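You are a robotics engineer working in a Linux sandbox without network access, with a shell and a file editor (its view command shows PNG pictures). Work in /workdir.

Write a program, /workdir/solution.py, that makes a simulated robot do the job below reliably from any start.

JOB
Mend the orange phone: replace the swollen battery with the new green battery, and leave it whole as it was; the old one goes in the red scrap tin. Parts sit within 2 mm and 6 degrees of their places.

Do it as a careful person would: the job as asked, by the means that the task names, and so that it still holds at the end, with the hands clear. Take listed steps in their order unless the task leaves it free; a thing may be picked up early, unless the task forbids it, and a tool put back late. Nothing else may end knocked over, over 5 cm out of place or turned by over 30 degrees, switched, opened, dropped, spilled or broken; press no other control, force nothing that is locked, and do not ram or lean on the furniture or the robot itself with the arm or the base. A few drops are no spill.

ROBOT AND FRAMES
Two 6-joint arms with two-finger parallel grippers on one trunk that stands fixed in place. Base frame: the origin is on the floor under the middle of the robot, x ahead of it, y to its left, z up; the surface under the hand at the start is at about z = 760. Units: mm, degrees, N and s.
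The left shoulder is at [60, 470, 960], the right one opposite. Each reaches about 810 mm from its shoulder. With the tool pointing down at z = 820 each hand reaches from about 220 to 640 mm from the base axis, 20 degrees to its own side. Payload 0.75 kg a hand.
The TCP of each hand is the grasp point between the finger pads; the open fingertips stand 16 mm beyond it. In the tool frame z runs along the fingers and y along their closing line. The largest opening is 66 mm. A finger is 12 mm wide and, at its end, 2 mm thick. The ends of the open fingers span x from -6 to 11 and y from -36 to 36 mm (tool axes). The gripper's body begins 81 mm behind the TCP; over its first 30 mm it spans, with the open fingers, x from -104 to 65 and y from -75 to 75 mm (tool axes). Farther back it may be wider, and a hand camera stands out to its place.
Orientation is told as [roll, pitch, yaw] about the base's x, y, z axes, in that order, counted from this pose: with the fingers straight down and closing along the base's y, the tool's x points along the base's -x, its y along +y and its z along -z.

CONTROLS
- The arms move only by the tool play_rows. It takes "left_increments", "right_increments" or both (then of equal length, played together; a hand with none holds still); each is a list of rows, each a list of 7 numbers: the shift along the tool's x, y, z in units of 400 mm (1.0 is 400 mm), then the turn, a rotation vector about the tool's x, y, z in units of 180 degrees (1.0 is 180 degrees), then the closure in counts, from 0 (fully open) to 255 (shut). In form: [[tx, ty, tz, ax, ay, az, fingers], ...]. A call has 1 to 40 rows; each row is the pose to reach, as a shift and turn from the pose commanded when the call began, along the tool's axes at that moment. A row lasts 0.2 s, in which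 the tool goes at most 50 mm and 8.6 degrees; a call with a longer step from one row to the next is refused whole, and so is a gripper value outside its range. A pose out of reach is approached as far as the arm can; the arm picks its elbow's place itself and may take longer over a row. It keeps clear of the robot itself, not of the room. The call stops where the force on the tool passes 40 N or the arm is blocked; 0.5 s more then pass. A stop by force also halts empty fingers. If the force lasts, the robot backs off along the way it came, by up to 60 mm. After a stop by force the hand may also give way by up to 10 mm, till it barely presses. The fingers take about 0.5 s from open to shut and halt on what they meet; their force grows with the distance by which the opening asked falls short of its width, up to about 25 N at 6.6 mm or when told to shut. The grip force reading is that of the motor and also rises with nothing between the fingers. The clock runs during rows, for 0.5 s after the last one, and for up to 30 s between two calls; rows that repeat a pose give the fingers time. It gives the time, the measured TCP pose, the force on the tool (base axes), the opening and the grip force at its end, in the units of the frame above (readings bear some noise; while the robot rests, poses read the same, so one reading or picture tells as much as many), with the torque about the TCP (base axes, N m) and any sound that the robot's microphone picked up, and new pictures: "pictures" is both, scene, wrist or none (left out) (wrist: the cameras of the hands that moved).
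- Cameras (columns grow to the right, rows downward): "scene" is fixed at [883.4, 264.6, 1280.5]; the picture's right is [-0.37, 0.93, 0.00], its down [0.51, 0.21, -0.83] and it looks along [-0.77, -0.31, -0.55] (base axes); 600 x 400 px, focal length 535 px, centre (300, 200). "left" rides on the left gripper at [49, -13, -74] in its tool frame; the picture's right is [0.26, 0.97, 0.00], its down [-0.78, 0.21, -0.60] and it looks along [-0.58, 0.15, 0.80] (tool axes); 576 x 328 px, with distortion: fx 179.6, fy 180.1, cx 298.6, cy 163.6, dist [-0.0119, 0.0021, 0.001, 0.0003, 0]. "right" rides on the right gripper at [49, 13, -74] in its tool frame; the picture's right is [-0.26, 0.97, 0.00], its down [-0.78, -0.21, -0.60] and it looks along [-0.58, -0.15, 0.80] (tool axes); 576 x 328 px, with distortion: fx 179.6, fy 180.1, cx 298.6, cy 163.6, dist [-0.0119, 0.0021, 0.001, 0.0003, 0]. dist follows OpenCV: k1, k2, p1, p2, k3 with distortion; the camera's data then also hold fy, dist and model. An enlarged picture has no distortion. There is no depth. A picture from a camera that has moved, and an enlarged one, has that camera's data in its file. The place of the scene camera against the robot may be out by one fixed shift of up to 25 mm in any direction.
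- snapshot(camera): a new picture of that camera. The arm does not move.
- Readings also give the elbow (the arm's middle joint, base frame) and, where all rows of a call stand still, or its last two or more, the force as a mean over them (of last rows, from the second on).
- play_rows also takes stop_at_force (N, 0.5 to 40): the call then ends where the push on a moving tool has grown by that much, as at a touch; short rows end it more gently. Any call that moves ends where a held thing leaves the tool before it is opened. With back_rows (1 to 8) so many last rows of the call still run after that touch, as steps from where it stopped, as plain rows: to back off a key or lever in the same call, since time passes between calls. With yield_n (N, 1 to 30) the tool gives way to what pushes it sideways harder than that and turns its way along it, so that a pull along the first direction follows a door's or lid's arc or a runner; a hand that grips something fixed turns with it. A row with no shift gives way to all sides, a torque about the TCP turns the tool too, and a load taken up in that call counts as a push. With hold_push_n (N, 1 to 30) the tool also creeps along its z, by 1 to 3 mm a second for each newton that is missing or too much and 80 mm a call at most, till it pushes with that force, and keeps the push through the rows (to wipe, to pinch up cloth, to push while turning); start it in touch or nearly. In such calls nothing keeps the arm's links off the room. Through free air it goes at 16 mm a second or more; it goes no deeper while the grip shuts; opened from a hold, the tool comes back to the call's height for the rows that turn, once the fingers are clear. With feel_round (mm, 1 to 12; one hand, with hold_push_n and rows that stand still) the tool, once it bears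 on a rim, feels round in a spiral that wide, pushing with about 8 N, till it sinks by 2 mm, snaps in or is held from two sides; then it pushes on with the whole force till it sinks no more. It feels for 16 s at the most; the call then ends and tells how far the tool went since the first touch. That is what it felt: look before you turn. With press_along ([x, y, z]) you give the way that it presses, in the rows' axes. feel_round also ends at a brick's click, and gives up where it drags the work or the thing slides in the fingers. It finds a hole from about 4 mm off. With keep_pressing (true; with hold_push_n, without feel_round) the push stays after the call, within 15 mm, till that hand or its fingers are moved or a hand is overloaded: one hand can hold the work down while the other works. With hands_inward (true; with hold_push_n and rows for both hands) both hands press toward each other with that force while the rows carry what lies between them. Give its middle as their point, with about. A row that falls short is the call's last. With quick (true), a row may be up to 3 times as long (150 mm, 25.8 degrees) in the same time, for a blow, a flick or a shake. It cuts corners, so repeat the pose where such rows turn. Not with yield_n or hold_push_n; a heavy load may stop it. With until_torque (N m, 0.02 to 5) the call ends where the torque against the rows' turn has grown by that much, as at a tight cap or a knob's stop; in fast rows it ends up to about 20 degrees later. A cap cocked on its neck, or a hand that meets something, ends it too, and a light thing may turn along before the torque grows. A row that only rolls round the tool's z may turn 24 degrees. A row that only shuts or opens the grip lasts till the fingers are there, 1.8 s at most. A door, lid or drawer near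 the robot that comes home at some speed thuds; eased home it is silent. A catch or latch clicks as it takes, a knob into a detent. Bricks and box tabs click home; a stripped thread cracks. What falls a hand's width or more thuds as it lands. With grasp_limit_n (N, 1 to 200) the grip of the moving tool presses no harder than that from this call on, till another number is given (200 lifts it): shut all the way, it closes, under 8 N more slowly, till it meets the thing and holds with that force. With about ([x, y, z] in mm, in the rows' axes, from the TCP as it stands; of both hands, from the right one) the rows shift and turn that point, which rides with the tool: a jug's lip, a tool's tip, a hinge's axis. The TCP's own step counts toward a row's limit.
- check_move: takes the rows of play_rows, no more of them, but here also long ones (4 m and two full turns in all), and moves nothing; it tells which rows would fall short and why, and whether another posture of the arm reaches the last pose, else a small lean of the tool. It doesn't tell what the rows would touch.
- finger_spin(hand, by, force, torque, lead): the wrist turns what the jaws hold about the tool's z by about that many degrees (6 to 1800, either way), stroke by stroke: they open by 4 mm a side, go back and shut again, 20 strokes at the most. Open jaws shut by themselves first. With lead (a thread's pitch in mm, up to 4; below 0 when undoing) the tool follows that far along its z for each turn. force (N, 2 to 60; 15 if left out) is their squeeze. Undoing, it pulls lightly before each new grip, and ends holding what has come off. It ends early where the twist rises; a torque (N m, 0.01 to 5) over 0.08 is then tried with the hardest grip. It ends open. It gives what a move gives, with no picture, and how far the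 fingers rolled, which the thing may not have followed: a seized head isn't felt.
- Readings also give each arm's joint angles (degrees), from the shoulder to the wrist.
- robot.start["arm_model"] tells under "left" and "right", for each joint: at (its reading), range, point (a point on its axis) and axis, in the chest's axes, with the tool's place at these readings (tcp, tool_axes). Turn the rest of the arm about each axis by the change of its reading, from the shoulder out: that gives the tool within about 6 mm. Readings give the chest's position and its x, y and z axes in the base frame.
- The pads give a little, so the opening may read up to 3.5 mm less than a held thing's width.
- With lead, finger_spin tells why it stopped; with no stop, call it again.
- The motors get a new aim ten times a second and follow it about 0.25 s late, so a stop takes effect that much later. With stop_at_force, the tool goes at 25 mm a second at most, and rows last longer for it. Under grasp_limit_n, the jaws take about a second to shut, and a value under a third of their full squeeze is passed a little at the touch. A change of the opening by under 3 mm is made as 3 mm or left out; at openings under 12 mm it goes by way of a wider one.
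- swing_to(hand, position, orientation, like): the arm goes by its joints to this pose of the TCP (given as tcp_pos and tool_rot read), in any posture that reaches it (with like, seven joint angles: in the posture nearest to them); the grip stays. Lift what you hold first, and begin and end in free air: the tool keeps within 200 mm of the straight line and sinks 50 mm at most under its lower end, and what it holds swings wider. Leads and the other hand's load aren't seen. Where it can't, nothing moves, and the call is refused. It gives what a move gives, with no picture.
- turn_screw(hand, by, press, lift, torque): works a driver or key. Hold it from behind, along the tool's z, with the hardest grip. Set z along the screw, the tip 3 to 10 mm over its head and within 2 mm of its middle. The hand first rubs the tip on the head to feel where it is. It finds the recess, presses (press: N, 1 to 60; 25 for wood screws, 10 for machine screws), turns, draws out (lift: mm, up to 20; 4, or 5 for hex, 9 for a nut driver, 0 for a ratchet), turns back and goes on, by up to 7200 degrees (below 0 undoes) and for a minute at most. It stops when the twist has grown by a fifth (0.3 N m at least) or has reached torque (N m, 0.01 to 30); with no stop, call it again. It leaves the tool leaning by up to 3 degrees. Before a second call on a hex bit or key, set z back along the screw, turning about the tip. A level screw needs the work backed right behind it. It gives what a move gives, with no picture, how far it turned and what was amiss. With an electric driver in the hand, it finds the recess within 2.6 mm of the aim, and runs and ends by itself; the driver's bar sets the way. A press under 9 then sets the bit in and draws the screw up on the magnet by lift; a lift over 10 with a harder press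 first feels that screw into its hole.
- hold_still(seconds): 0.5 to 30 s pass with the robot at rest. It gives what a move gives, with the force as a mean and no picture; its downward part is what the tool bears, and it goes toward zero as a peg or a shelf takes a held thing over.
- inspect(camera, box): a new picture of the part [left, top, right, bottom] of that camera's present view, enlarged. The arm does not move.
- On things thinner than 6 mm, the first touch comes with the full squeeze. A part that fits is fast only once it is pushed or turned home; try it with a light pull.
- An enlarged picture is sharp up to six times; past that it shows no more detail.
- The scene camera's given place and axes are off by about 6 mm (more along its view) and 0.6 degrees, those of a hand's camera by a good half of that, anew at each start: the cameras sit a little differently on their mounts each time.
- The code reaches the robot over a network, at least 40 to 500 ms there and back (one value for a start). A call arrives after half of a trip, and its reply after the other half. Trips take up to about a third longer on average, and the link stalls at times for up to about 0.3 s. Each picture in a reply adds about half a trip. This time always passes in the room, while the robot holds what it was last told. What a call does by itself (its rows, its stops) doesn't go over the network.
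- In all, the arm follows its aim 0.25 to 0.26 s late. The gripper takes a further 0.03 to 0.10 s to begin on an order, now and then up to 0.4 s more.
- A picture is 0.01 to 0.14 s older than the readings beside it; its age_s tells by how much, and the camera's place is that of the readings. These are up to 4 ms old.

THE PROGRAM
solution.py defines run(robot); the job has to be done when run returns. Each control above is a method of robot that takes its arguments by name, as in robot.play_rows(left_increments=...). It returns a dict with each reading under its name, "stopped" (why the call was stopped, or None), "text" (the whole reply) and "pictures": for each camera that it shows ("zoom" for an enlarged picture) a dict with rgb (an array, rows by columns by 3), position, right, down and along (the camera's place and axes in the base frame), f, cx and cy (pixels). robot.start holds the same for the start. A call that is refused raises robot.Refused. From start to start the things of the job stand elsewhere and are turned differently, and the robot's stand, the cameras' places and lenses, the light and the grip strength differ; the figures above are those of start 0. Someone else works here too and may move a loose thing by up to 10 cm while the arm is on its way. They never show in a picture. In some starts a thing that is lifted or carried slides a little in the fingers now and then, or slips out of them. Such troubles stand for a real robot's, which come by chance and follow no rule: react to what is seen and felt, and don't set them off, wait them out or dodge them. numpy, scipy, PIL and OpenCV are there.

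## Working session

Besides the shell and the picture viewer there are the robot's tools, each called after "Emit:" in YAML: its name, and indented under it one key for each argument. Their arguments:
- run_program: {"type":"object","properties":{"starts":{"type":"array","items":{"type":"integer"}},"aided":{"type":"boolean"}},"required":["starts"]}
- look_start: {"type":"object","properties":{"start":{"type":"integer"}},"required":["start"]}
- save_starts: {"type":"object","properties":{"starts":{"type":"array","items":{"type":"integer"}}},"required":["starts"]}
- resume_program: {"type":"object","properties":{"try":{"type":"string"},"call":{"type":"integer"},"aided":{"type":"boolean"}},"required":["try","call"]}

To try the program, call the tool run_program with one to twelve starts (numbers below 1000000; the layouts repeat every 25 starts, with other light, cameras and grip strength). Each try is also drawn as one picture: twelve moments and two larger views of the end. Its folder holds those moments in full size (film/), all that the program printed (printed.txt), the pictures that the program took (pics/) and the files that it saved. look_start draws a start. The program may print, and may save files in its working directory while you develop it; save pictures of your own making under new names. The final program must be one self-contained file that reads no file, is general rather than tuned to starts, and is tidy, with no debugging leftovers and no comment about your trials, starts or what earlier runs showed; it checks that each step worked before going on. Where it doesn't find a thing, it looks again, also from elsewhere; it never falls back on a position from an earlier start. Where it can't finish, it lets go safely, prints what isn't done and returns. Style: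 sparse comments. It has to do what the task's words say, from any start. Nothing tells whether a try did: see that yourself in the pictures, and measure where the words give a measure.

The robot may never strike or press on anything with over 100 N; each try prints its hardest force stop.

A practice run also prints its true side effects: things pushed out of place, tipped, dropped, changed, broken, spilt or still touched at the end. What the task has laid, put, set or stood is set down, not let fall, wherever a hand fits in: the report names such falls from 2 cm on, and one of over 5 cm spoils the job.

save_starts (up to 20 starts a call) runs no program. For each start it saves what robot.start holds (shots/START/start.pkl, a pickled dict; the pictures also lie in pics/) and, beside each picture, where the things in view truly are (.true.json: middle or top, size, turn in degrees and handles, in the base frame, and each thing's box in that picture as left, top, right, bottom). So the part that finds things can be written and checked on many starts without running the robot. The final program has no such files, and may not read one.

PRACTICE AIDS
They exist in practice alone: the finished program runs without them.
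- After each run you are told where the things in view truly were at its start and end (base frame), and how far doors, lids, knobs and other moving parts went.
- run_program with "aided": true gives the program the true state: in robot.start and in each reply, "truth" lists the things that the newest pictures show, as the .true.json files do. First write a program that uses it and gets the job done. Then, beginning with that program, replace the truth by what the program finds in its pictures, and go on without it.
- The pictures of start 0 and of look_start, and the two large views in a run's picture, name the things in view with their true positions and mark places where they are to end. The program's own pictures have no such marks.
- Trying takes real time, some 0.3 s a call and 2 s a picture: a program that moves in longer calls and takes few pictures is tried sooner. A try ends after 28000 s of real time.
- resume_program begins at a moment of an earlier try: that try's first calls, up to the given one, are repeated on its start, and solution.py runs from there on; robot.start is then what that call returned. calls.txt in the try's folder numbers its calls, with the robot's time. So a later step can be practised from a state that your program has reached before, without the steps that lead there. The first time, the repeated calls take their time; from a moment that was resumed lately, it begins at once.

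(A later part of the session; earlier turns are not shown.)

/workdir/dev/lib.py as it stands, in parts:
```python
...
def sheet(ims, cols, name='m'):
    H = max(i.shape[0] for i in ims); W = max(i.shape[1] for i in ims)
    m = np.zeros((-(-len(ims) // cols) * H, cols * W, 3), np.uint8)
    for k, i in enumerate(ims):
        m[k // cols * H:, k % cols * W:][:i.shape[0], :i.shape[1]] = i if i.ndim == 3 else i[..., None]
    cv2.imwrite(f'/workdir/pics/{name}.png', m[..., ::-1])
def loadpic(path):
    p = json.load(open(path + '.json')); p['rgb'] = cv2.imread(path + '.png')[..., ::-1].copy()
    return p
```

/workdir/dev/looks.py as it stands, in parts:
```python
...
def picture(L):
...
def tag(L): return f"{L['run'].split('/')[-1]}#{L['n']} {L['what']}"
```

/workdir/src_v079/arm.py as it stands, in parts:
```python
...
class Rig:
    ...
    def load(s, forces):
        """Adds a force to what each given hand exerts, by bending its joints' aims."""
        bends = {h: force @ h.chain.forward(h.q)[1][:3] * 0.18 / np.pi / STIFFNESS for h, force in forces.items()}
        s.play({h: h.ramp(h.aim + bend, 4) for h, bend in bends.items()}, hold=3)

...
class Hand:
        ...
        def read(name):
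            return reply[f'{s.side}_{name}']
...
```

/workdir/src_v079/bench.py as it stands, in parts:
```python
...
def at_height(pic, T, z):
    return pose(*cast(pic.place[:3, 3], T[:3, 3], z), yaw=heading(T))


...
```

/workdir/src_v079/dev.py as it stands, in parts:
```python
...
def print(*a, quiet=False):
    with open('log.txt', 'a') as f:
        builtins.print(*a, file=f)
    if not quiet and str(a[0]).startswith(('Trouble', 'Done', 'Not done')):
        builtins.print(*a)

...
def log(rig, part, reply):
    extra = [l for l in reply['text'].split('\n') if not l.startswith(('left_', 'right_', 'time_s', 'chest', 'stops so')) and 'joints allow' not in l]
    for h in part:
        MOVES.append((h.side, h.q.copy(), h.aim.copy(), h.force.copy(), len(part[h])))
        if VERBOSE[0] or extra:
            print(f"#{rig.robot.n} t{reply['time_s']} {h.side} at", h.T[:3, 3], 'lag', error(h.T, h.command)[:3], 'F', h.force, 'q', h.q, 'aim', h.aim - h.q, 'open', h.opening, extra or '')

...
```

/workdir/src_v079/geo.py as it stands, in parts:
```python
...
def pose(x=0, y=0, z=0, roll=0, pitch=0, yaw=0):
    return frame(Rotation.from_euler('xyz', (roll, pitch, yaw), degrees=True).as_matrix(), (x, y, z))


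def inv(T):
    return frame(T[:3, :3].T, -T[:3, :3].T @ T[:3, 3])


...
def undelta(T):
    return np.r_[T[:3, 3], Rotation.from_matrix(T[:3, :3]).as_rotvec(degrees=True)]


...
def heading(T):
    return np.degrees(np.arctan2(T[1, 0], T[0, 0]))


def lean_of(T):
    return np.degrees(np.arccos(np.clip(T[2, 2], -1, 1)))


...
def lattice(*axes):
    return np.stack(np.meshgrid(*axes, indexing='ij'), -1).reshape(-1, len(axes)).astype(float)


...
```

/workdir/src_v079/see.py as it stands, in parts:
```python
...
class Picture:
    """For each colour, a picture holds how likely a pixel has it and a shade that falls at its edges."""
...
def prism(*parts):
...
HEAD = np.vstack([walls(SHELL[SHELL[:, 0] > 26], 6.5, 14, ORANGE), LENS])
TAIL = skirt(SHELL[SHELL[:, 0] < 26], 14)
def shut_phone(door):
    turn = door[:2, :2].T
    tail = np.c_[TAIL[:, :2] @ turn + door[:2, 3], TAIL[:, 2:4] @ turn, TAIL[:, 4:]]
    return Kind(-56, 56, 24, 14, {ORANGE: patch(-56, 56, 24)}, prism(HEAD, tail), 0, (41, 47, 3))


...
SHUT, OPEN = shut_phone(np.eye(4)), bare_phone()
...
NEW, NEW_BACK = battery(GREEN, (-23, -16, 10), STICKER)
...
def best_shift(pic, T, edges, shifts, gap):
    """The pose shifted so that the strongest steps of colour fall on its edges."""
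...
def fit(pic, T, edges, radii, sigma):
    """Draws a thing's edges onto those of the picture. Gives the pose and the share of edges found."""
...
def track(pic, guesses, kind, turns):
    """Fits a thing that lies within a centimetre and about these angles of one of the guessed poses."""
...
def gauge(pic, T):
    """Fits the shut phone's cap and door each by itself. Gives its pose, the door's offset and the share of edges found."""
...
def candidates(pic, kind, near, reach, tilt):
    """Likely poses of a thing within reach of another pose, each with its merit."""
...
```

View /workdir/runs/080_start182/film.png

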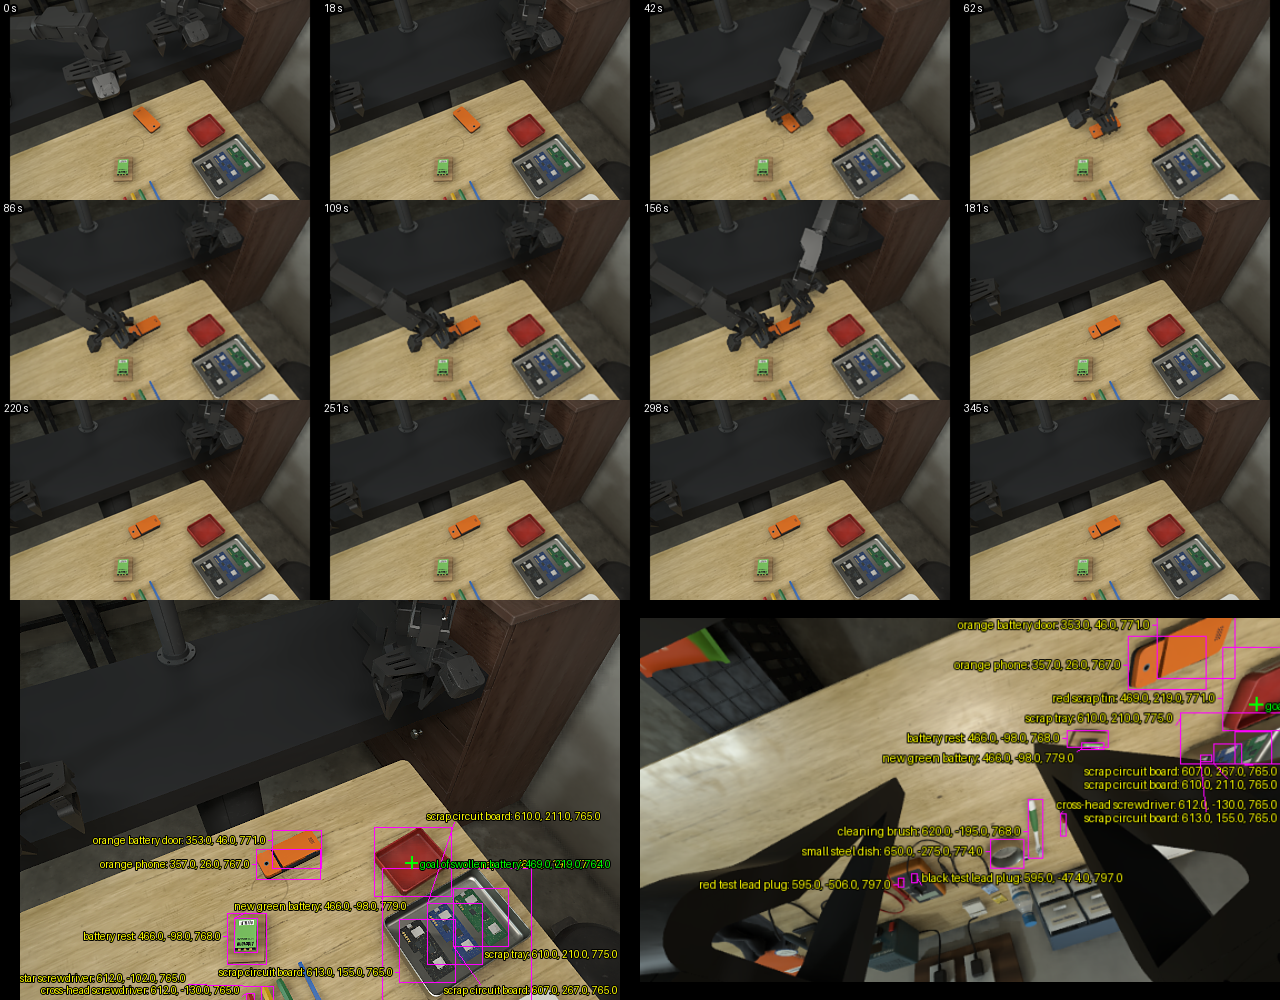

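```bash
cd /workdir && python3 - <<'E'
import glob,re
n=0;pops=[]
for f in sorted(glob.glob('runs/*/log.txt')):
    L=open(f).read().split('\n')
    for i,l in enumerate(L):
        if l.strip().startswith('fetch phone'):
            n+=1
            for m in L[i+1:i+40]:
                if 'heard' in m: pops.append((f, l.strip()[:50], m[:8], m[m.index('open'):]))
                if 'lowered' in m or 'Trouble' in m: break
print(n); [print(p) for p in pops]
E
cat > /tmp/g.py <<'E'
exec(open('/workdir/dev/lib.py').read())
import time
def looks(run):
    out=[]
    with open(run+'/looks.pkl','rb') as f:
        while True:
            try: out.append(pickle.load(f))
            except EOFError: return out
def getpic(run,L):
    f=glob.glob(f"{run}/pics/{L['n']:03d}_*.png")[0]
    pic=Picture(loadpic(f[:-4])); pic.place=L['place']; pic.hidden=cv2.imdecode(L['hidden'],0).astype(np.float32)
    return pic
if __name__=='__main__':
  run='/workdir/runs/080_start182'
  Ls=looks(run); prev=None
  for L in Ls:
    if L['what']=='wide': prev=L
    if L['kind']=='SHUT' and L['what']=='zoom':
        pic=getpic(run,L)
        T=prev['T'] if prev['n']==L['n']-1 else L['expected']
        T,share=track(pic,[T],SHUT,(15,15,20))
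        t=time.time()
        G,off,b=max(gauge(pic,T),gauge(pic,T@pose(yaw=180)),key=lambda r:r[2])
        print(L['n'],L['side'][0],round(share,2),round(b,2),undelta(off)[[0,1,5]],G[:3,3],round(heading(G),1),round(lean_of(G),1),round(time.time()-t,2))
E
python3 /tmp/g.py
```

```text
290
('runs/041_start23/log.txt', 'fetch phone left [0. 0. 2.5 0. 0. 0. ] 0.36', '#28 t41.', "open 47.2 ['heard: pop']")
('runs/042_start7/log.txt', 'fetch phone left [0. 0. 2.5 0. 0. 0. ] 0.17', '#31 t49.', "open 47.1 ['heard: pop']")
('runs/043_start10/log.txt', 'fetch phone left [0. 0. 2.5 0. 0. 0. ] 0.01', '#30 t39.', "open 47.4 ['heard: pop']")
('runs/043_start15/log.txt', 'fetch phone left [0. 0. 2.5 0. 0. 0. ] 0.13', '#27 t41.', "open 47.1 ['heard: pop']")
('runs/045_start102/log.txt', 'fetch phone left [ 0. 0. 3.4 0. 10. 0. ] 0.6', '#263 t34', "open 47.5 ['heard: pop']")
('runs/045_start103/log.txt', 'fetch phone right [ 0. 0. 4.2 0. 20. 0. ] 0.77', '#297 t43', "open 47.6 ['heard: pop']")
('runs/045_start105/log.txt', 'fetch phone left [0. 0. 2.5 0. 0. 0. ] 0.46', '#42 t63.', "open 47.2 ['heard: pop']")
('runs/045_start106/log.txt', 'fetch phone left [ 0. 0. 3.4 0. 10. 0. ] 0.24', '#336 t53', "open 47.2 ['heard: pop']")
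('runs/045_start108/log.txt', 'fetch phone left [ 0. 0. 3.4 0. 10. 0. ] 0.26', '#263 t37', "open 47.7 ['heard: pop']")
('runs/045_start109/log.txt', 'fetch phone right [0. 0. 2.5 0. 0. 0. ] 0.05', '#73 t94.', "open 47.3 ['heard: pop']")
('runs/046_start116/log.txt', 'fetch phone left [ 0. 0. 4.2 0. -20. 0. ] 0.78', '#463 t66', "open 47.4 ['heard: pop']")
('runs/051_start118/log.txt', 'fetch phone left [0. 0. 2.5 0. 0. 0. ] 0.24', '#35 t57.', "open 47.1 ['heard: pop']")
('runs/054_start134/log.txt', 'fetch phone left [0. 0. 2.5 0. 0. 0. ] 0.14', '#35 t53.', "open 47.2 ['heard: pop']")
('runs/057_start140/log.txt', 'fetch phone left [14. 0. 2.5 0. 0. 0. ] 0.78', '#514 t82', "open 47.9 ['heard: pop']")
('runs/057_start140/log.txt', 'fetch phone left [14. 0. 2.5 0. 0. 0. ] 0.78', '#518 t83', "open 55.5 ['heard: snap']")
('runs/074_start162/log.txt', 'fetch phone left [14. 0. 2.5 0. 0. 0. ] 0.85', '#401 t52', "open 47.8 ['heard: pop']")
('runs/074_start185/log.txt', 'fetch phone left [0. 0. 2.5 0. 0. 0. ] 0.01', '#35 t53.', "open 47.2 ['heard: pop']")
('runs/075_start166/log.txt', 'fetch phone left [ 14. 0. 3.4 0. -10. 0. ] 1.0', '#753 t11', "open 47.9 ['heard: pop']")
('runs/080_start181/log.txt', 'fetch phone left [ 0. 0. 3.4 0. -10. 0. ] 0.25', '#278 t36', "open 47.4 ['heard: pop']")
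('runs/080_start182/log.txt', 'fetch phone left [0. 0. 2.5 0. 0. 0. ] 0.15', '#30 t49.', "open 47.2 ['heard: pop']")
('runs/080_start186/log.txt', 'fetch phone left [0. 0. 2.5 0. 0. 0. ] 0.12', '#27 t45.', "open 47.2 ['heard: pop']")
12 l 0.0 0.0 [0. 0. 0.] [329.3  49.2 760.6] 13.4 0.4 0.22
19 l 0.05 0.05 [-6.5  5.1 -0.5] [332.9  38.4 768.6] 14.4 1.7 0.22Traceback (most recent call last):
  File "/tmp/g.py", line 19, in <module>
    pic=getpic(run,L)
  File "/tmp/g.py", line 10, in getpic
    f=glob.glob(f"{run}/pics/{L['n']:03d}_*.png")[0]
      ~~~~~~~~~~~~~~~~~~~~~~~~~~~~~~~~~~~~~~~~~~~^^^
IndexError: list index out of range
```

```bash
cd /workdir && grep -v '^   .*settled' runs/080_start181/log.txt | cut -c1-200 | tail -14; ls runs/080_start182/pics | head -24 | tr '\n' ' '; head -14 runs/080_start182/calls.txt | cut -c1-100; ls dev
```

```text
   left skew [ 2.3 -1.5 -0.1] lift -1.4
   #260 left zoom phone at [351.2 31.1 760.6 0. -0.1 -78.6] tip [-1.4 -0.4 20. -0.2 -9.4 0.2] 0.9
   GAUGE [-0. -0.2 -0. -0. 0. -0.9] 0.87 0.9
   #268 left zoom phone at [351.4 32.4 760.2 0.2 0.1 -78.3] tip [ 0.2 0.2 3.2 -0.1 -9.9 -0.5] 0.87
   #270 left zoom phone at [352. 32.3 760.3 0.3 0.1 -78.3] tip [ 0.2 -0.3 3.1 -0.2 -10. -0.4] 0.91
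   #273 left held phone at [341.2 31.4 798. -0.1 -0.2 -9.1] tip [ 0.4 -0.4 3.2 0. -10. -0.5] 0.81
#278 t363.9 left at [341.7  30.1 761.2] lag [ 0.4 -3.4  3.1] F [-2.3  2.6  5. ] q [59.1 42.3 81.2 -6.7 49.  53.8] aim [-0.2  0.3  0.3  0.2 -0.1 -0.2] open 47.4 ['heard: pop']
   left lowered 5 [ 0.1 -0.9 9.9 -0.1 0.1 -0.2] F [-1.5 0.9 7.5]
#282 t368.9 left at [342.2  30.4 762.2] lag [-0.9  2.5 -5.4] F [-1.8  2.5  0.1] q [59.  42.3 81.  -6.7 49.3 53.9] aim [-0.  -0.4  0.   0.2 -0.4 -0.2] open 58.2 ['heard: snap']
   #284 left wide phone at [341. 30.3 758.3 -0. -0.1 -9.5] tip [ 2.8 -0.1 57.5 0.3 -10. 0.4] [[0.89, 0.89]]
   #285 left zoom phone at [340.9 30.2 758.4 -0.1 0.2 -9.5] tip [ 2.5 0. 57.5 0.3 -10.3 0.4] 0.98
   left skew [ 2.3 -1.7 -0.1] lift 0.26
   misfit [0. 0. 0. 0. 0. 0.]
Done.
000_left.json 000_left.png 000_right.json 000_right.png 000_scene.json 000_scene.png 005_zoom.json 005_zoom.png 009_zoom.json 009_zoom.png 012_scene.json 012_scene.png 014_left.json 014_left.png 015_zoom.json 015_zoom.png 018_scene.json 018_scene.png 019_scene.json 019_scene.png 020_scene.json 020_scene.png 023_left.json 023_left.png 1 3.9 s play_rows
2 7.5 s play_rows
3 10.1 s play_rows
4 10.4 s inspect
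5 12.9 s play_rows
6 15.3 s play_rows
7 15.7 s inspect
8 18.1 s play_rows
9 18.4 s snapshot
10 22.3 s play_rows
11 22.6 s snapshot
12 23.2 s inspect
13 27.2 s play_rows
14 27.5 s snapshot
arm.py
base.py
brief.sh
e1.py
e2.py
e3.py
e4.py
ends.sh
hand.py
harness.py
kin.py
lib.py
load.py
looks.py
mj.py
mont.py
names.py
probe.py
shut.pkl
slides.py
sub.py
t1.py
t2.py
t3.py
t4.py
vis.py
dev/e2.py:20:    R.send(g=255, hold=6, grasp_limit_n=200, pictures='both'); show(R.r)
dev/e2.py:27:    r = L.send(g=255, hold=6, grasp_limit_n=200, pictures='both'); show(r)
```

```bash
cd /workdir && cat dev/looks.py
```

```text
exec(open('/workdir/dev/lib.py').read())
def looks(pattern, kind=None, what=None):
    out = []
    for run in sorted(sum((glob.glob(f'/workdir/runs/{p}*') for p in pattern.split()), [])):
        if not os.path.exists(run + '/looks.pkl'): continue
        f = open(run + '/looks.pkl', 'rb')
        while True:
            try: L = pickle.load(f)
            except EOFError: break
            if (kind is None or L['kind'] in kind.split()) and (what is None or L['what'] in what.split()):
                L['run'] = run; out.append(L)
    return out
def picture(L):
    calls = [int(l.split()[0]) for l in open(L['run'] + '/calls.txt') if l.split()[-1] in ('inspect', 'snapshot')]
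    fs = [f for f in sorted(glob.glob(f"{L['run']}/pics/*.png"), key=lambda f: int(f.split('/')[-1].split('_')[0])) if '/000_' not in f]
    if L['n'] not in calls or len(fs) != len(calls): return None
    fs = fs[calls.index(L['n']):]
    d = loadpic(fs[0][:-4])
    d = {**d.get('camera', {}), **d}
    pic = Picture(d); pic.place = L["place"]
    pic.hidden = cv2.imdecode(L['hidden'], 0).astype(np.float32)
    return pic
def tag(L): return f"{L['run'].split('/')[-1]}#{L['n']} {L['what']}"
```

```bash
cd /workdir && cat > /tmp/g.py <<'E'
exec(open('/workdir/dev/looks.py').read())
import time
prev=None
for L in looks('080_start182','SHUT','wide zoom'):
    if L['what']=='wide': prev=L; continue
    pic=picture(L)
    T=prev['T'] if prev['n']==L['n']-1 else L['expected']
    T,share=track(pic,[T],SHUT,(15,15,20))
    G,off,b=max(gauge(pic,T),gauge(pic,T@pose(yaw=180)),key=lambda r:r[2])
    print(L['n'],L['side'][0],round(share,2),round(b,2),undelta(off)[[0,1,5]],G[:3,3],round(heading(G),1),round(lean_of(G),1))
E
python3 /tmp/g.py
```

```text
12 l 1.0 0.99 [ 0.2  0.  -0. ] [329.   49.2 760.4] 13.4 0.5
19 l 0.93 0.95 [ 0.1  0.1 -0.2] [329.5  48.4 760.5] 13.5 0.1
22 l 0.94 0.94 [ 0.   0.1 -0. ] [329.6  48.6 759.9] 13.4 0.1
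29 l 0.91 0.92 [ 0.2  0.1 -0. ] [329.5  48.3 759.6] 13.4 0.3
31 l 0.92 0.92 [ 0.2  0.2 -0.1] [329.7  48.1 759.9] 13.4 0.3
45 l 0.79 0.83 [ 0.  -1.3  1.3] [358.6  33.5 762.1] -88.7 3.1
49 r 0.73 0.82 [-0.1 -2.2  0.3] [357.5  29.6 762.6] -83.6 4.9
52 r 0.7 0.99 [-3.7 -2.3  0.5] [353.9  27.9 756.5] -83.8 4.0
56 r 0.7 0.96 [ 0.1 -2.3  0.6] [354.4  28.7 756.6] -83.8 3.8
63 r 0.65 0.97 [ 0.  -2.3  0.6] [354.6  28.6 756.5] -83.7 3.7
70 r 0.65 0.96 [ 0.  -2.2  0.7] [353.8  28.6 756.7] -84.1 4.3
77 r 0.64 0.84 [-0.3 -2.4  2.9] [351.9  28.3 756.2] -86.6 16.9
81 r 0.75 0.96 [-0.  -2.1  0.6] [353.4  29.  757.1] -84.5 3.1
87 l 0.68 0.89 [-1.1  0.5 -3.3] [354.1  29.5 758.4] -86.0 7.6
90 l 0.71 0.71 [-0.4 -0.2 -1.1] [352.7  28.1 759.2] -88.9 6.8
99 l 0.66 0.71 [-1.8 -2.6  1.6] [355.6  26.4 757.5] -91.1 6.5
101 l 0.61 0.74 [-0.3 -3.9  1.4] [356.   26.9 758.7] -91.6 7.1
114 r 0.62 0.86 [-0.3 -3.1  0.3] [352.3  27.2 759.3] -84.3 0.6
122 l 0.73 0.84 [-0.2 -3.8  0. ] [349.5  29.3 755.6] -89.3 5.6
128 r 0.64 0.84 [-0.2 -3.3  0.7] [352.2  27.4 759.1] -84.4 0.1
131 r 0.55 0.61 [-0.2 -1.6  1.8] [350.3  26.4 756.3] -85.2 5.8
137 r 0.64 0.87 [-0.1 -3.3  0.7] [351.4  21.5 762.3] -84.6 6.6
140 r 0.57 0.99 [-3.  -3.2  0.4] [351.8  25.8 759.6] -84.5 8.2
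146 r 0.64 0.87 [-0.2 -3.3  0.7] [352.2  23.9 762.7] -84.5 5.2
149 r 0.59 0.99 [-3.5 -3.3  0.4] [352.   26.2 760.6] -84.7 7.8
155 r 0.64 0.87 [-0.2 -3.2  0.7] [352.4  24.1 763.7] -84.6 4.8
158 r 0.58 0.99 [-3.5 -3.3  0.5] [351.8  26.1 760.6] -84.6 8.2
164 r 0.63 0.86 [-0.2 -3.2  0.6] [352.2  22.9 763.2] -84.5 5.0
167 r 0.57 0.63 [0.  0.3 0.2] [351.3  27.6 761.4] 96.4 11.4
173 r 0.63 0.86 [-0.1 -3.3  0.7] [352.   23.  763.2] -84.8 5.2
176 r 0.58 0.99 [-3.1 -3.4  0.5] [351.8  26.  759.3] -84.8 8.3
182 r 0.63 0.87 [-0.2 -3.3  0.7] [351.9  23.3 763. ] -84.6 5.2
185 r 0.59 0.63 [-0.2 -1.4  1.4] [349.9  26.6 757.1] -85.1 6.3
191 r 0.63 0.87 [-0.1 -3.3  0.7] [352.3  23.5 762.9] -84.8 5.3
194 r 0.59 0.99 [-4.3 -3.4  0.5] [351.6  26.4 759.8] -84.8 8.1
200 r 0.62 0.87 [-0.1 -3.3  0.6] [352.4  23.4 763.3] -84.8 5.0
203 r 0.57 0.98 [-2.9 -3.3  0.4] [351.5  26.2 759.6] -84.7 8.1
```

```bash
cd /workdir && cat > /tmp/g2.py <<'E'
exec(open('/workdir/dev/looks.py').read())
def gauge2(pic, T):
    flat = (50, 50, 0.001, 0.001, 0.001, 20)
    cap = fit(pic, T, prism(HEAD), (16, 10, 6, 3, 2), flat)[0]
    offset = inv(cap) @ best_shift(pic, cap, prism(TAIL), lattice(range(-16, 1), range(-10, 11), (0,)), 5)
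    T = cap
    for radii in [(16, 10, 6, 3, 2)] * 2 + [(6, 3, 2)] * 5:
        cap, door = fit(pic, T, prism(HEAD), radii, flat)[0], fit(pic, T @ offset, prism(TAIL), radii, flat)[0]
        offset = inv(cap) @ door
        T, share = fit(pic, cap, shut_phone(offset).edges, radii, (50, 50, 50, 15, 15, 20))
    return T, offset, share
prev=None
for L in looks(sys.argv[1],'SHUT','wide zoom'):
    if L['what']=='wide': prev=L; continue
    if L['share']>=0.88 or ('182' in L['run'])!=('182' in sys.argv[1]): continue
    pic=picture(L)
    T=prev['T'] if prev['n']==L['n']-1 else L['expected']
    T,share=track(pic,[T],SHUT,(15,15,20) if prev['n']==L['n']-1 else (1,1,20))
    o=f"{tag(L)[9:-5]} {L['side'][0]} {share:.2f}"
    hit=False
    for g in (gauge,gauge2):
        G,off,b=max(g(pic,T),g(pic,T@pose(yaw=180)),key=lambda r:r[2])
        o+=f" | {b:.2f} {undelta(off)[[0,1,5]]} z{G[2,3]:.0f} y{heading(G):.0f} l{lean_of(G):.0f}"
        hit|=b>max(share+0.1,0.8)
    if hit or '182' in sys.argv[1]: print(o)
    else: print('.',end='')
E
python3 /tmp/g2.py 080_start182 | head -22; python3 /tmp/g2.py '079 080'
```

```text
182#45 l 0.79 | 0.83 [ 0.  -1.3  1.3] z762 y-89 l3 | 0.83 [ 0.  -1.3  1.3] z762 y-89 l3
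182#49 r 0.73 | 0.82 [-0.1 -2.2  0.3] z763 y-84 l5 | 0.82 [-0.2 -2.2  0.3] z763 y-84 l5
182#52 r 0.64 | 0.99 [-3.7 -2.3  0.5] z756 y-84 l4 | 0.99 [-3.7 -2.3  0.5] z756 y-84 l4
182#56 r 0.64 | 0.96 [ 0.  -2.3  0.6] z757 y-84 l4 | 0.96 [-0.  -2.3  0.6] z757 y-84 l4
182#63 r 0.62 | 0.97 [-0.  -2.3  0.6] z756 y-84 l4 | 0.97 [-0.  -2.2  0.6] z756 y-84 l4
182#70 r 0.66 | 0.96 [-0.  -2.2  0.7] z757 y-84 l4 | 0.97 [-1.  -2.2  0.7] z757 y-84 l4
182#77 r 0.64 | 0.96 [-0.  -2.2  0.6] z757 y-84 l4 | 0.97 [-2.  -2.3  0.6] z757 y-84 l4
182#81 r 0.71 | 0.96 [-0.  -2.1  1. ] z756 y-85 l5 | 0.96 [-0.  -2.1  1. ] z756 y-85 l5
182#87 l 0.68 | 0.89 [-1.1  0.5 -3.3] z758 y-86 l8 | 0.94 [-1.7  0.5 -3.1] z758 y-86 l7
182#90 l 0.69 | 0.84 [-1.3  0.7 -1.7] z758 y-87 l2 | 0.84 [-1.4  0.6 -1.7] z758 y-87 l2
182#99 l 0.66 | 0.69 [-1.8 -2.5  1.5] z758 y-91 l7 | 0.76 [-1.5 -0.9 -0.5] z758 y-90 l8
182#101 l 0.52 | 0.70 [-0.1 -5.8  1.3] z759 y-92 l4 | 0.70 [-0.2 -5.6  1.1] z759 y-92 l4
182#114 r 0.62 | 0.86 [-0.3 -3.1  0.3] z759 y-84 l1 | 0.86 [-0.3 -3.1  0.3] z759 y-84 l1
182#122 l 0.73 | 0.84 [-0.2 -3.8  0. ] z756 y-89 l6 | 0.89 [-0.8 -5.5  4. ] z755 y-93 l10
182#128 r 0.64 | 0.84 [-0.2 -3.3  0.7] z759 y-84 l0 | 0.85 [-0.3 -3.3  0.7] z759 y-84 l0
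182#131 r 0.50 | 0.60 [ 0.2 -1.5  1.8] z756 y-85 l6 | 0.98 [-4.2 -3.5  0.7] z758 y-85 l10
182#137 r 0.64 | 0.87 [-0.1 -3.3  0.7] z762 y-85 l7 | 0.87 [-0.1 -3.3  0.7] z762 y-85 l7
182#140 r 0.53 | 0.63 [-2.1 -1.1  1.9] z759 y94 l8 | 0.99 [-3.  -3.2  0.4] z760 y-85 l8
182#146 r 0.64 | 0.87 [-0.2 -3.3  0.7] z763 y-85 l5 | 0.87 [-0.2 -3.3  0.7] z763 y-85 l5
182#149 r 0.54 | 0.99 [-3.6 -3.3  0.4] z761 y-85 l8 | 0.99 [-3.6 -3.3  0.4] z761 y-85 l8
182#155 r 0.64 | 0.87 [-0.2 -3.2  0.7] z764 y-85 l5 | 0.87 [-0.2 -3.2  0.6] z764 y-85 l5
182#158 r 0.52 | 0.63 [-1.6 -0.3  2.8] z760 y94 l3 | 0.99 [-3.5 -3.3  0.5] z761 y-85 l8
...........
```

```bash
cd /workdir && cat > /tmp/g3.py <<'E'
src=open('/tmp/g2.py').read().split('prev=None')[0]
exec(src)
def draw(pic):
    im=pic.rgb.astype(np.uint8).copy(); L=pic.last
    for p,o,sh,r in zip(L['uv'],L['ok'],L['shown'],L['res']):
        cv2.circle(im,tuple(int(x) for x in np.clip(p+0.5,-9999,9999)),1,(0,0,255) if not sh else (0,255,0) if o and abs(r)<1.5 else (255,0,255),-1)
    return im
ims=[]
for L in looks('080_start182','SHUT','wide zoom'):
    if L['what']=='wide': prev=L; continue
    if L['n'] not in (45,114,90,122): continue
    pic=picture(L)
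    T=prev['T'] if prev['n']==L['n']-1 else L['expected']
    T,share=track(pic,[T],SHUT,(15,15,20) if prev['n']==L['n']-1 else (1,1,20))
    gauge2(pic,T); ims.append(draw(pic))
sheet(ims,2)
E
python3 /tmp/g3.py
```

```text
(no output)
```

View /workdir/pics/m.png

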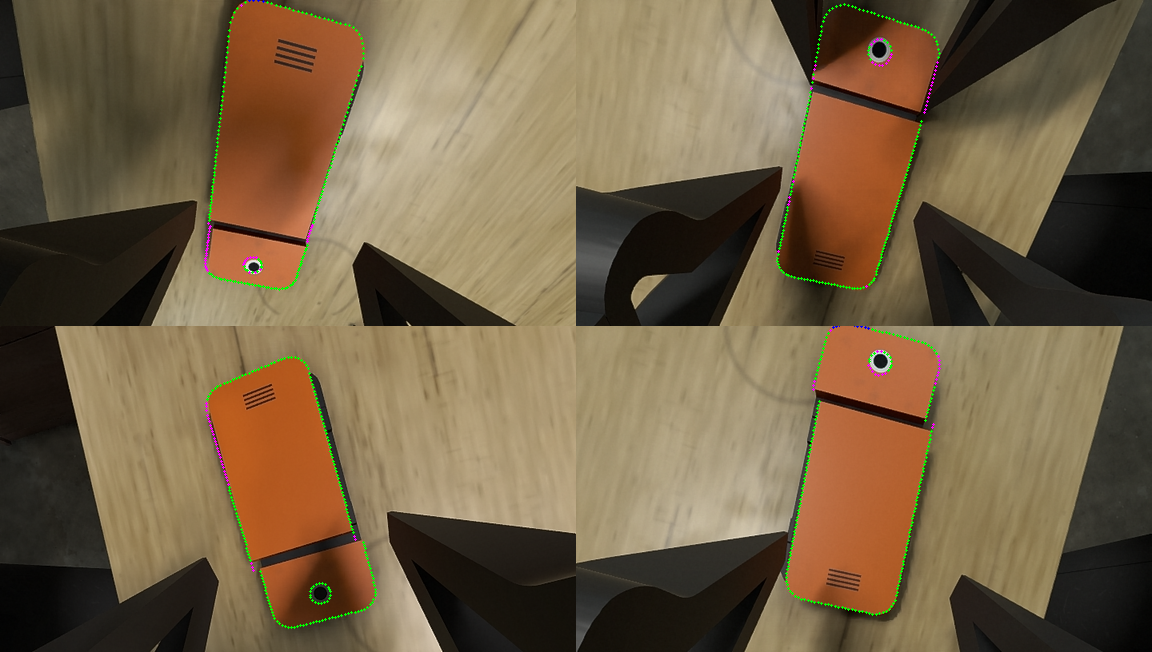

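```bash
cd /workdir && cat > /tmp/g2.py <<'E'
exec(open('/workdir/dev/looks.py').read())
def gauge2(pic, T):
    flat = (50, 50, 0.001, 0.001, 0.001, 20)
    T = fit(pic, T, prism(HEAD), (16, 10, 6, 3, 2), flat)[0]
    offset = inv(T) @ best_shift(pic, T, prism(TAIL), lattice(range(-16, 1), range(-10, 11), (0,)), 5)
    for radii in [(16, 10, 6, 3, 2)] + [(6, 3, 2)] * 5:
        cap, door = fit(pic, T, prism(HEAD), radii, flat)[0], fit(pic, T @ offset, prism(TAIL), radii, flat)[0]
        offset = inv(cap) @ door
        T, share = fit(pic, cap, shut_phone(offset).edges, radii, (50, 50, 50, 15, 15, 20))
    return T, offset, share
prev=None
for L in looks(sys.argv[1],'SHUT','wide zoom'):
    if L['what']=='wide': prev=L; continue
    if L['share']>=0.88 or ('182' in L['run'])!=('182' in sys.argv[1]): continue
    pic=picture(L)
    T=prev['T'] if prev['n']==L['n']-1 else L['expected']
    T,share=track(pic,[T],SHUT,(15,15,20) if prev['n']==L['n']-1 else (1,1,20))
    o=f"{tag(L)[9:-5]} {L['side'][0]} {share:.2f}"
    hit=False
    for A in (T, at_height(pic,T,L['expected'][2,3])):
        G,off,b=max(gauge2(pic,A),gauge2(pic,A@pose(yaw=180)),key=lambda r:r[2])
        o+=f" | {b:.2f} {undelta(off)[[0,1,5]]} z{G[2,3]:.0f} y{heading(G):.0f} l{lean_of(G):.0f}"
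        hit|=b>max(share+0.1,0.8)
    if hit or '182' in sys.argv[1]: print(o)
    else: print('.',end='')
E
python3 /tmp/g2.py 080_start182 | head -18; python3 /tmp/g2.py '079 080'
```

```text
Traceback (most recent call last):
  File "/tmp/g2.py", line 20, in <module>
    for A in (T, at_height(pic,T,L['expected'][2,3])):
                 ^^^^^^^^^
NameError: name 'at_height' is not defined
Traceback (most recent call last):
  File "/tmp/g2.py", line 20, in <module>
    for A in (T, at_height(pic,T,L['expected'][2,3])):
                 ^^^^^^^^^
NameError: name 'at_height' is not defined
```

```bash
cd /workdir && sed -n '/== fit the new/,/== refit/p' runs/080_start186/log.txt | grep -v -E 'settled|press|misfit|zoom phone|held new|at call' | cut -c1-170 | head -44; echo; sed -n '/== fit the new/,/== refit/p' runs/080_start187/log.txt | grep -v -E 'settled|at call' | cut -c1-170 | head -18
```

```text
== fit the new battery  (call 155, t 228.6)
CHECKPOINT stepfitbattery 155
   fetch new battery right [ 0. 0. 2.5 0. 10. 0. ] 0.44
   #158 right wide new at [439.4 -97.1 778.4 -0. 0.6 -7.3] tip [ 0. 2.8 44.4 -0. 9.7 -3.6] [[0.95, 0.97], [0.67, 0.55]]
   #159 right zoom new at [439.2 -97.2 778.7 0.1 0.6 -7.2] tip [ 0.2 2.9 44.1 -0.1 9.7 -3.6] 0.88
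   #161 right zoom new at [439. -97.2 779.2 0.2 0.7 -6.7] tip [-0.6 0.8 12.8 -0.3 10.2 -0.8] 0.88
   #164 right zoom new at [439. -97.3 779.1 0.2 0.8 -6.5] tip [-0.4 0.7 2. -0.2 10. -0.1] 0.9
   #166 right zoom new at [439.7 -96. 779.2 0.4 0.8 -6.4] tip [-0.1 0. 1.8 -0. 9.8 -0.2] 0.9
   #169 right wide phone at [340.9 10.8 760.6 -0.9 -0.3 -81.9] tip [19. 67. 43.1 1.3 10.4 2.8] [[0.53, 0.99]]
#172 t252.1 right at [345.4  20.7 801.4] lag [0.  0.  7.7] F [1.1 1.7 0.3] q [ 58.5  48.5  62.3   2.9  64.  138.5] aim [0. 0. 0. 0. 0. 0.] open 0.0 ['stopped in row 5 (ri
Trouble: stopped in row 5 (right hand): the held thing left the tool; the commanded pose is now the measured one
   #179 scene new MOVED to [ 384.8 7.4 761.2 -0.3 -0.1 -102.2] from [344.8 20.1 760. 0. 0. -81.3] 0
   fetch new battery left [ 0. 0. 2.5 0. -10. 0. ] 6.32
   #181 left wide new at [ 388.6 7.6 760.4 -0.3 0.3 -103.6] tip [ 0.9 -4.6 44.6 0.1 -9.8 1.2] [[1.0, 0.5]]
   #182 left zoom new NOT FOUND 0.56
Trouble: the new battery is not where it was
   fetch new battery right [ 0. 0. 2.5 0. -10. 90. ] 5.77
   #187 right wide new at [ 388. 9.3 768.8 0. 0. -103.8] tip [ 2. -4. 41.1 0.1 -9.8 88.1] [[0.84, 0.48]]
   #188 right zoom new at [ 391. 8. 771.5 -26.3 -0.2 -101.6] tip [ 1.4 -23.6 31.1 2.7 -36. 84.9] 0.96
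Trouble: the right hand cannot reach there
   fetch new battery right [12. 0. 4.1 0. 30. 0. ] 4.54
   #194 right wide new NOT FOUND []
Trouble: the new battery is not where it was
   fetch new battery right [-14. 0. 2.5 0. -10. 180. ] 3.19
   #198 right wide new at [ 393. 5.2 768.9 -0.1 -0.1 -104.9] tip [-18.8 -4.4 49.2 0.6 -9.8 178.9] [[0.95, 0.52]]
   #199 right zoom new at [ 391. 5.8 767.3 -26.1 0.1 -101.2] tip [-19. -23.1 45.2 -25.8 -10.7 180. ] 0.96
Trouble: the right hand cannot reach there
   fetch new battery right [ 0. 0. 4.1 0. 30. 0. ] 5.42
   #204 right wide new NOT FOUND []
Trouble: the new battery is not where it was
   fetch new battery right [ 0. 0. 1.6 0. 0. 90. ] 5.23
   #208 right wide new at [ 385.6 8.4 772.1 -4.5 5.9 -101.7] tip [-8.7 -2.8 42.4 -5.5 -4.2 88.4] [[0.8, 0.54]]
   #209 right zoom new at [ 390.3 6.9 769.1 -26.6 -0.2 -101.7] tip [ -4.6 -24.5 39.3 1.4 -26.2 88.2] 0.99
Trouble: the right hand cannot reach there
   fetch new battery right [ 0. 0. 3.3 0. 20. 0. ] 5.77
   #213 right wide new at [ 385.2 7.3 767.2 -0.1 0.6 -101.1] tip [ -1.5 5.4 51.1 -28. 17.2 -9.9] [[0.64, 0.69]]
   #214 right zoom new NOT FOUND 0.61
Trouble: the new battery is not where it was
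   fetch new battery left [-14. 0. 3.3 0. -20. 0. ] 3.8
   #218 left wide new at [ 382.1 1.7 760.4 0.2 -0. -179.8] tip [-12.5 -22.9 55.7 -0.2 -19.7 73.7] [[0.79, 0.42]]
   #219 left zoom new NOT FOUND 0.28
Trouble: the new battery is not where it was
   hunt new battery 380.0 70.0 [[0.97, 0.58]]
   fetch new battery right [ 0. 0. 1.6 0. 0. 90. ] 5.89

== fit the new battery  (call 159, t 219.4)
CHECKPOINT stepfitbattery 159
   fetch new battery right [ 0. 0. 4.1 0. 30. 180. ] 0.85
   #162 right wide new NOT FOUND []
Trouble: the new battery is not where it was
   fetch new battery right [ 0. 0. 4.1 0. 30. 180. ] 1.25
   #166 right wide new NOT FOUND []
Trouble: the new battery is not where it was
   hunt new battery 280.0 -70.0 [[1.1, 0.76], [0.75, 0.45]]
   fetch new battery right [0. 0. 1.6 0. 0. 0. ] 0.94
   #173 right wide new at [392.9 -39.2 771.3 0.3 -1. 20.5] tip [ 0.3 -5.7 42.4 -0.4 1.8 -0.1] [[0.97, 0.99], [0.66, 0.48]]
   #174 right zoom new at [392.5 -39.1 771.7 3.1 -1.8 20.7] tip [ 1.3 -3.9 42.2 -3.1 2.7 -0.3] 0.92
   #177 right zoom new at [392. -39.9 772. 1.4 -2.6 20.3] tip [ 0.8 1.2 11.7 1.8 0.6 0.3] 0.9
   #180 right zoom new at [391.7 -40. 772.4 1.2 -2.5 20.3] tip [ 0.9 -0.1 1.2 0.4 -0.2 0.1] 0.9
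   #182 right zoom new at [392. -40.5 772.1 1. -2.4 20.3] tip [ 0.4 0.1 0.1 0.5 -0.3 -0.1] 0.9
   #185 right held new at [311.5 -88.4 800. 1. 0.6 -59.5] tip [ 0.5 -0.1 -0.1 0. -0.6 -0.2] 0.95
   right lowered 7 [ 0.9 1. 8.9 0.3 -0.2 0.2] F [-1.7 -2.9 10. ]
   #198 right wide new at [312.2 -88.4 755. 0.1 0. -59.9] tip [-0.3 -2.4 63.5 0.2 -0.3 0.3] [[1.1, 0.98]]
```

```bash
cd /workdir && SRC='geo see arm bench' python3 /tmp/g2.py 080_start182 | head -18; SRC='geo see arm bench' python3 /tmp/g2.py '079 080'; sed -n '/== fit the new/,/== refit/p' runs/080_start186/log.txt | grep -v -E 'settled|press|misfit|zoom phone|held new|at call' | cut -c1-150 | sed -n 45,58p; grep skew runs/080_start187/log.txt | grep right | head -3
cat > /tmp/v.py <<'E'
exec(open('/workdir/dev/lib.py').read())
ims=[cv2.imread(glob.glob(f'/workdir/runs/{a.split(":")[0]}/fit{int(a.split(":")[1]):03d}*')[0])[...,::-1] for a in sys.argv[2:]]
sheet(ims,int(sys.argv[1]))
E
python3 /tmp/v.py 2 080_start187:162 080_start187:173 080_start186:182 080_start186:194
```

```text
182#45 l 0.79 | 0.83 [ 0.  -1.3  1.3] z762 y-89 l3 | 0.95 [-3.7 -2.3  0.6] z760 y-88 l0
182#49 r 0.73 | 0.82 [-0.1 -2.2  0.3] z763 y-84 l5 | 0.99 [-3.5 -2.2  0.2] z761 y-84 l4
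182#52 r 0.64 | 0.99 [-3.7 -2.3  0.5] z756 y-84 l4 | 0.99 [-3.6 -2.3  0.5] z756 y-84 l4
182#56 r 0.64 | 0.96 [-0.  -2.3  0.6] z757 y-84 l4 | 0.96 [-0.  -2.3  0.6] z757 y-84 l4
182#63 r 0.62 | 0.97 [-0.  -2.2  0.6] z757 y-84 l4 | 0.97 [-0.  -2.2  0.6] z756 y-84 l4
182#70 r 0.66 | 0.97 [-1.  -2.2  0.7] z757 y-84 l4 | 0.96 [-0.  -2.3  1.1] z756 y-84 l5
182#77 r 0.64 | 0.98 [-2.  -2.3  0.6] z757 y-84 l4 | 0.97 [-0.9 -2.2  0.5] z757 y-84 l4
182#81 r 0.71 | 0.96 [-0.  -2.1  1. ] z756 y-85 l5 | 0.97 [-1.1 -2.2  1.3] z756 y-85 l5
182#87 l 0.68 | 0.90 [-1.1  0.4 -2.9] z758 y-86 l7 | 1.00 [-3.3 -1.4 -0.3] z756 y-89 l3
182#90 l 0.69 | 0.82 [-1.3  0.7 -1.7] z758 y-87 l2 | 0.72 [ 0.1  2.  -3.3] z759 y-85 l3
182#99 l 0.66 | 0.68 [-0.9 -1.2  1.1] z758 y90 l3 | 0.70 [-1.8 -2.4  1.3] z757 y-91 l7
182#101 l 0.52 | 0.68 [-0.1 -5.8  1.4] z759 y-92 l4 | 0.76 [-1.1 -4.5  0.2] z758 y-91 l5
182#114 r 0.62 | 0.86 [-0.3 -3.1  0.3] z759 y-84 l1 | 0.89 [-0.9 -3.1  0.3] z759 y-84 l1
182#122 l 0.73 | 0.91 [-0.7 -5.4  3.5] z755 y-93 l10 | 1.00 [-4.5 -3.1  0.3] z754 y-90 l6
182#128 r 0.64 | 0.85 [-0.2 -3.3  0.7] z759 y-84 l0 | 0.81 [ 0.3 -3.3  0.8] z759 y-84 l1
182#131 r 0.50 | 0.98 [-3.6 -3.5  0.7] z758 y-85 l10 | 0.98 [-3.5 -3.5  0.7] z758 y-85 l10
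182#137 r 0.64 | 0.87 [-0.1 -3.3  0.7] z762 y-85 l7 | 0.80 [ 1.4 -3.4  0.8] z763 y-85 l6
182#140 r 0.53 | 0.99 [-3.  -3.2  0.4] z760 y-85 l8 | 0.99 [-2.9 -3.2  0.4] z760 y-85 l8
...........   #226 right wide new at [ 386.5 7.5 770.5 -7.2 2.4 -101.6] tip [-2.6 -5.7 40.1 -3. -6.7 92.3] [[0.85, 0.55]]
   #227 right zoom new at [ 389.9 6.5 769.6 -26.6 -0.2 -101.6] tip [ -1. -22.4 35.2 -1.2 -26.2 92.6] 0.98
Trouble: the right hand cannot reach there
   fetch new battery left [ 0. 0. 3.3 0. -20. 90. ] 5.47
   #231 left wide new at [ 388.4 9.9 767.1 -0.2 -0. -110.3] tip [ 1.9 2.8 46.6 -0.1 6.8 98.6] [[0.98, 0.59]]
   #232 left zoom new at [ 385.8 11.1 766.2 -26.7 0.6 -107.7] tip [ 1.9 -16.2 45. -3.5 -19.5 96.3] 0.99
   #237 left zoom new at [ 386. 10.9 766.5 -26.7 0.5 -108. ] tip [ -0.2 -0.9 10.8 0.1 -20. 90.2] 1.0
   #247 left zoom new at [ 386. 10.7 766.4 -26.6 0.6 -108. ] tip [ -0.3 -0.2 2.7 -0. -19.9 90. ] 1.0
   #249 left zoom new at [ 385.7 11.4 767. -27. 0.4 -108.1] tip [ 0.1 0.1 2.3 0.2 -20.2 90.1] 0.96
   left lowered 6 [-0.1 -0.7 10.7 -0.2 -0. -0.2] F [-1.4 4.3 7. ]
   #264 left wide new at [ 311.3 -98.7 758.4 -0.8 0.5 -179.9] tip [ -0.9 0.3 53.8 0.2 -20.3 89.2] [[1.11, 0.74]]
   #265 left zoom new at [ 311.2 -99. 758.1 -1.4 0.5 -179.9] tip [ -0.9 -0.5 54.2 0.3 -20.9 89.2] 1.0
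   fetch new battery right [ 0. 0. 2.5 0. -10. 180. ] 2.96
   #268 right wide new at [ 319.1 -100.7 762.3 -0. 1.2 -171.6] tip [ 6.7 -3.3 45.9 1.6 -9.3 171.5] [[0.87, 0.88]]
   right skew [-0.5 -0.8 0. ] lift -4.06
   right skew [ 0.1 -1.2 -0. ] lift -4.63
```

View /workdir/pics/m.png

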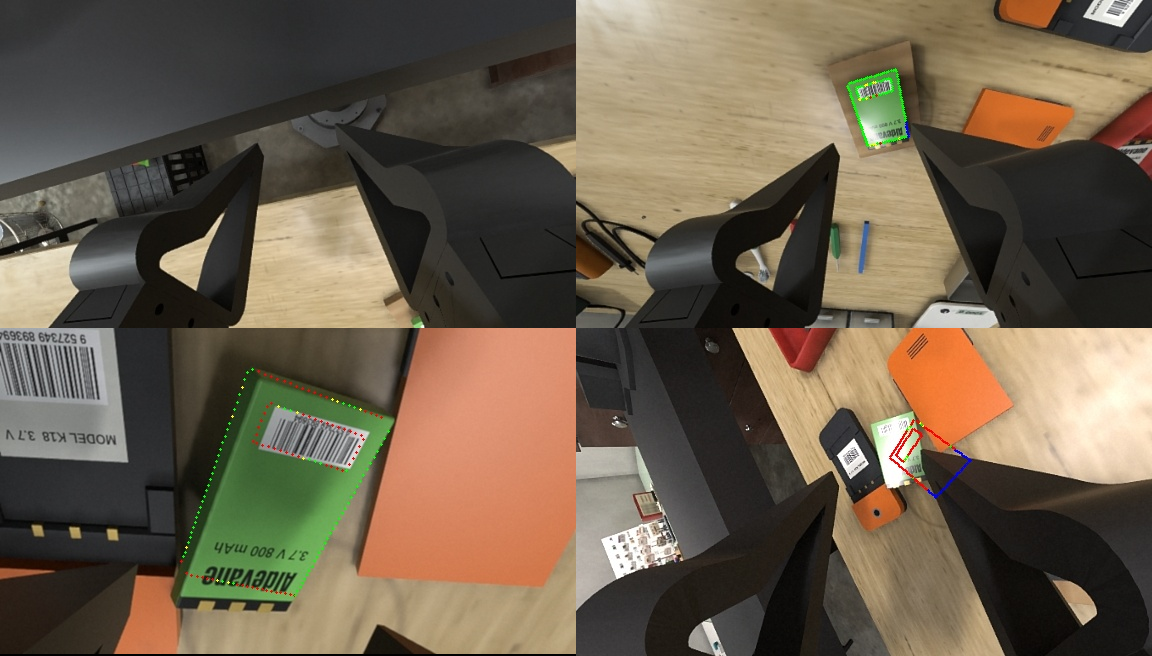

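```bash
cd /workdir && grep -n -E "MOVED|scene.*NOT FOUND|shift" runs/080_start187/log.txt | cut -c1-150 | head -8; for f in runs/079*/log.txt runs/080*/log.txt runs/074*/log.txt; do case $f in *182*) continue;; esac; grep -B1 ' skew ' $f | grep zoom | awk '{print $NF}'; done | sort -n | awk '{a[NR]=$1} END {print NR, a[1], a[2], a[3], a[5], a[int(NR*.03)], a[int(NR*.1)], a[int(NR*.5)]}'
cat > /tmp/h.py <<'E'
import os
os.environ['SRC']='geo see arm bench'
exec(open('/workdir/dev/looks.py').read())
Ls=[L for L in looks('080_start187','NEW','scene')]
for L in Ls[:9]: print(L['n'], L['expected'][:2,3], L['T'] is not None and L['T'][:3,3])
d=loadpic('/workdir/runs/080_start187/pics/000_scene'); p0=Picture({**d.get('camera',{}),**d})
print([(round(f[0],2),f[1][:2,3].round()) for f in candidates(p0,NEW,pose(420,60,776),330,3)])
sheet([p0.rgb.astype(np.uint8),picture(Ls[1]).rgb.astype(np.uint8)],2)
E
python3 /tmp/h.py
```

```text
8:   shift [-11.4 11.7 0. ]
256 0.88 0.89 0.9 0.9 0.91 0.93 0.98
9 [ 210.5 -133.2] [ 210.9 -130.5  777.5]
14 [ 210.5 -133.2] [ 210.9 -130.5  777.6]
15 [ 210.5 -132.8] [ 199.3 -120.3  777.3]
16 [ 198.9 -122.1] [ 199.5 -119.7  777.6]
102 [ 198.9 -122.1] [ 199.5 -119.3  777.6]
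160 [ 198.9 -122.1] [ 199.4 -119.7  777.4]
164 [ 198.9 -122.1] [ 199.4 -118.9  777.6]
168 [ 199.  -121.3] [ 199.2 -120.9  776.9]
[(np.float64(1.46), array([ 211., -130.])), (np.float64(1.18), array([ 204., -129.])), (np.float64(1.11), array([ 204., -125.]))]
```

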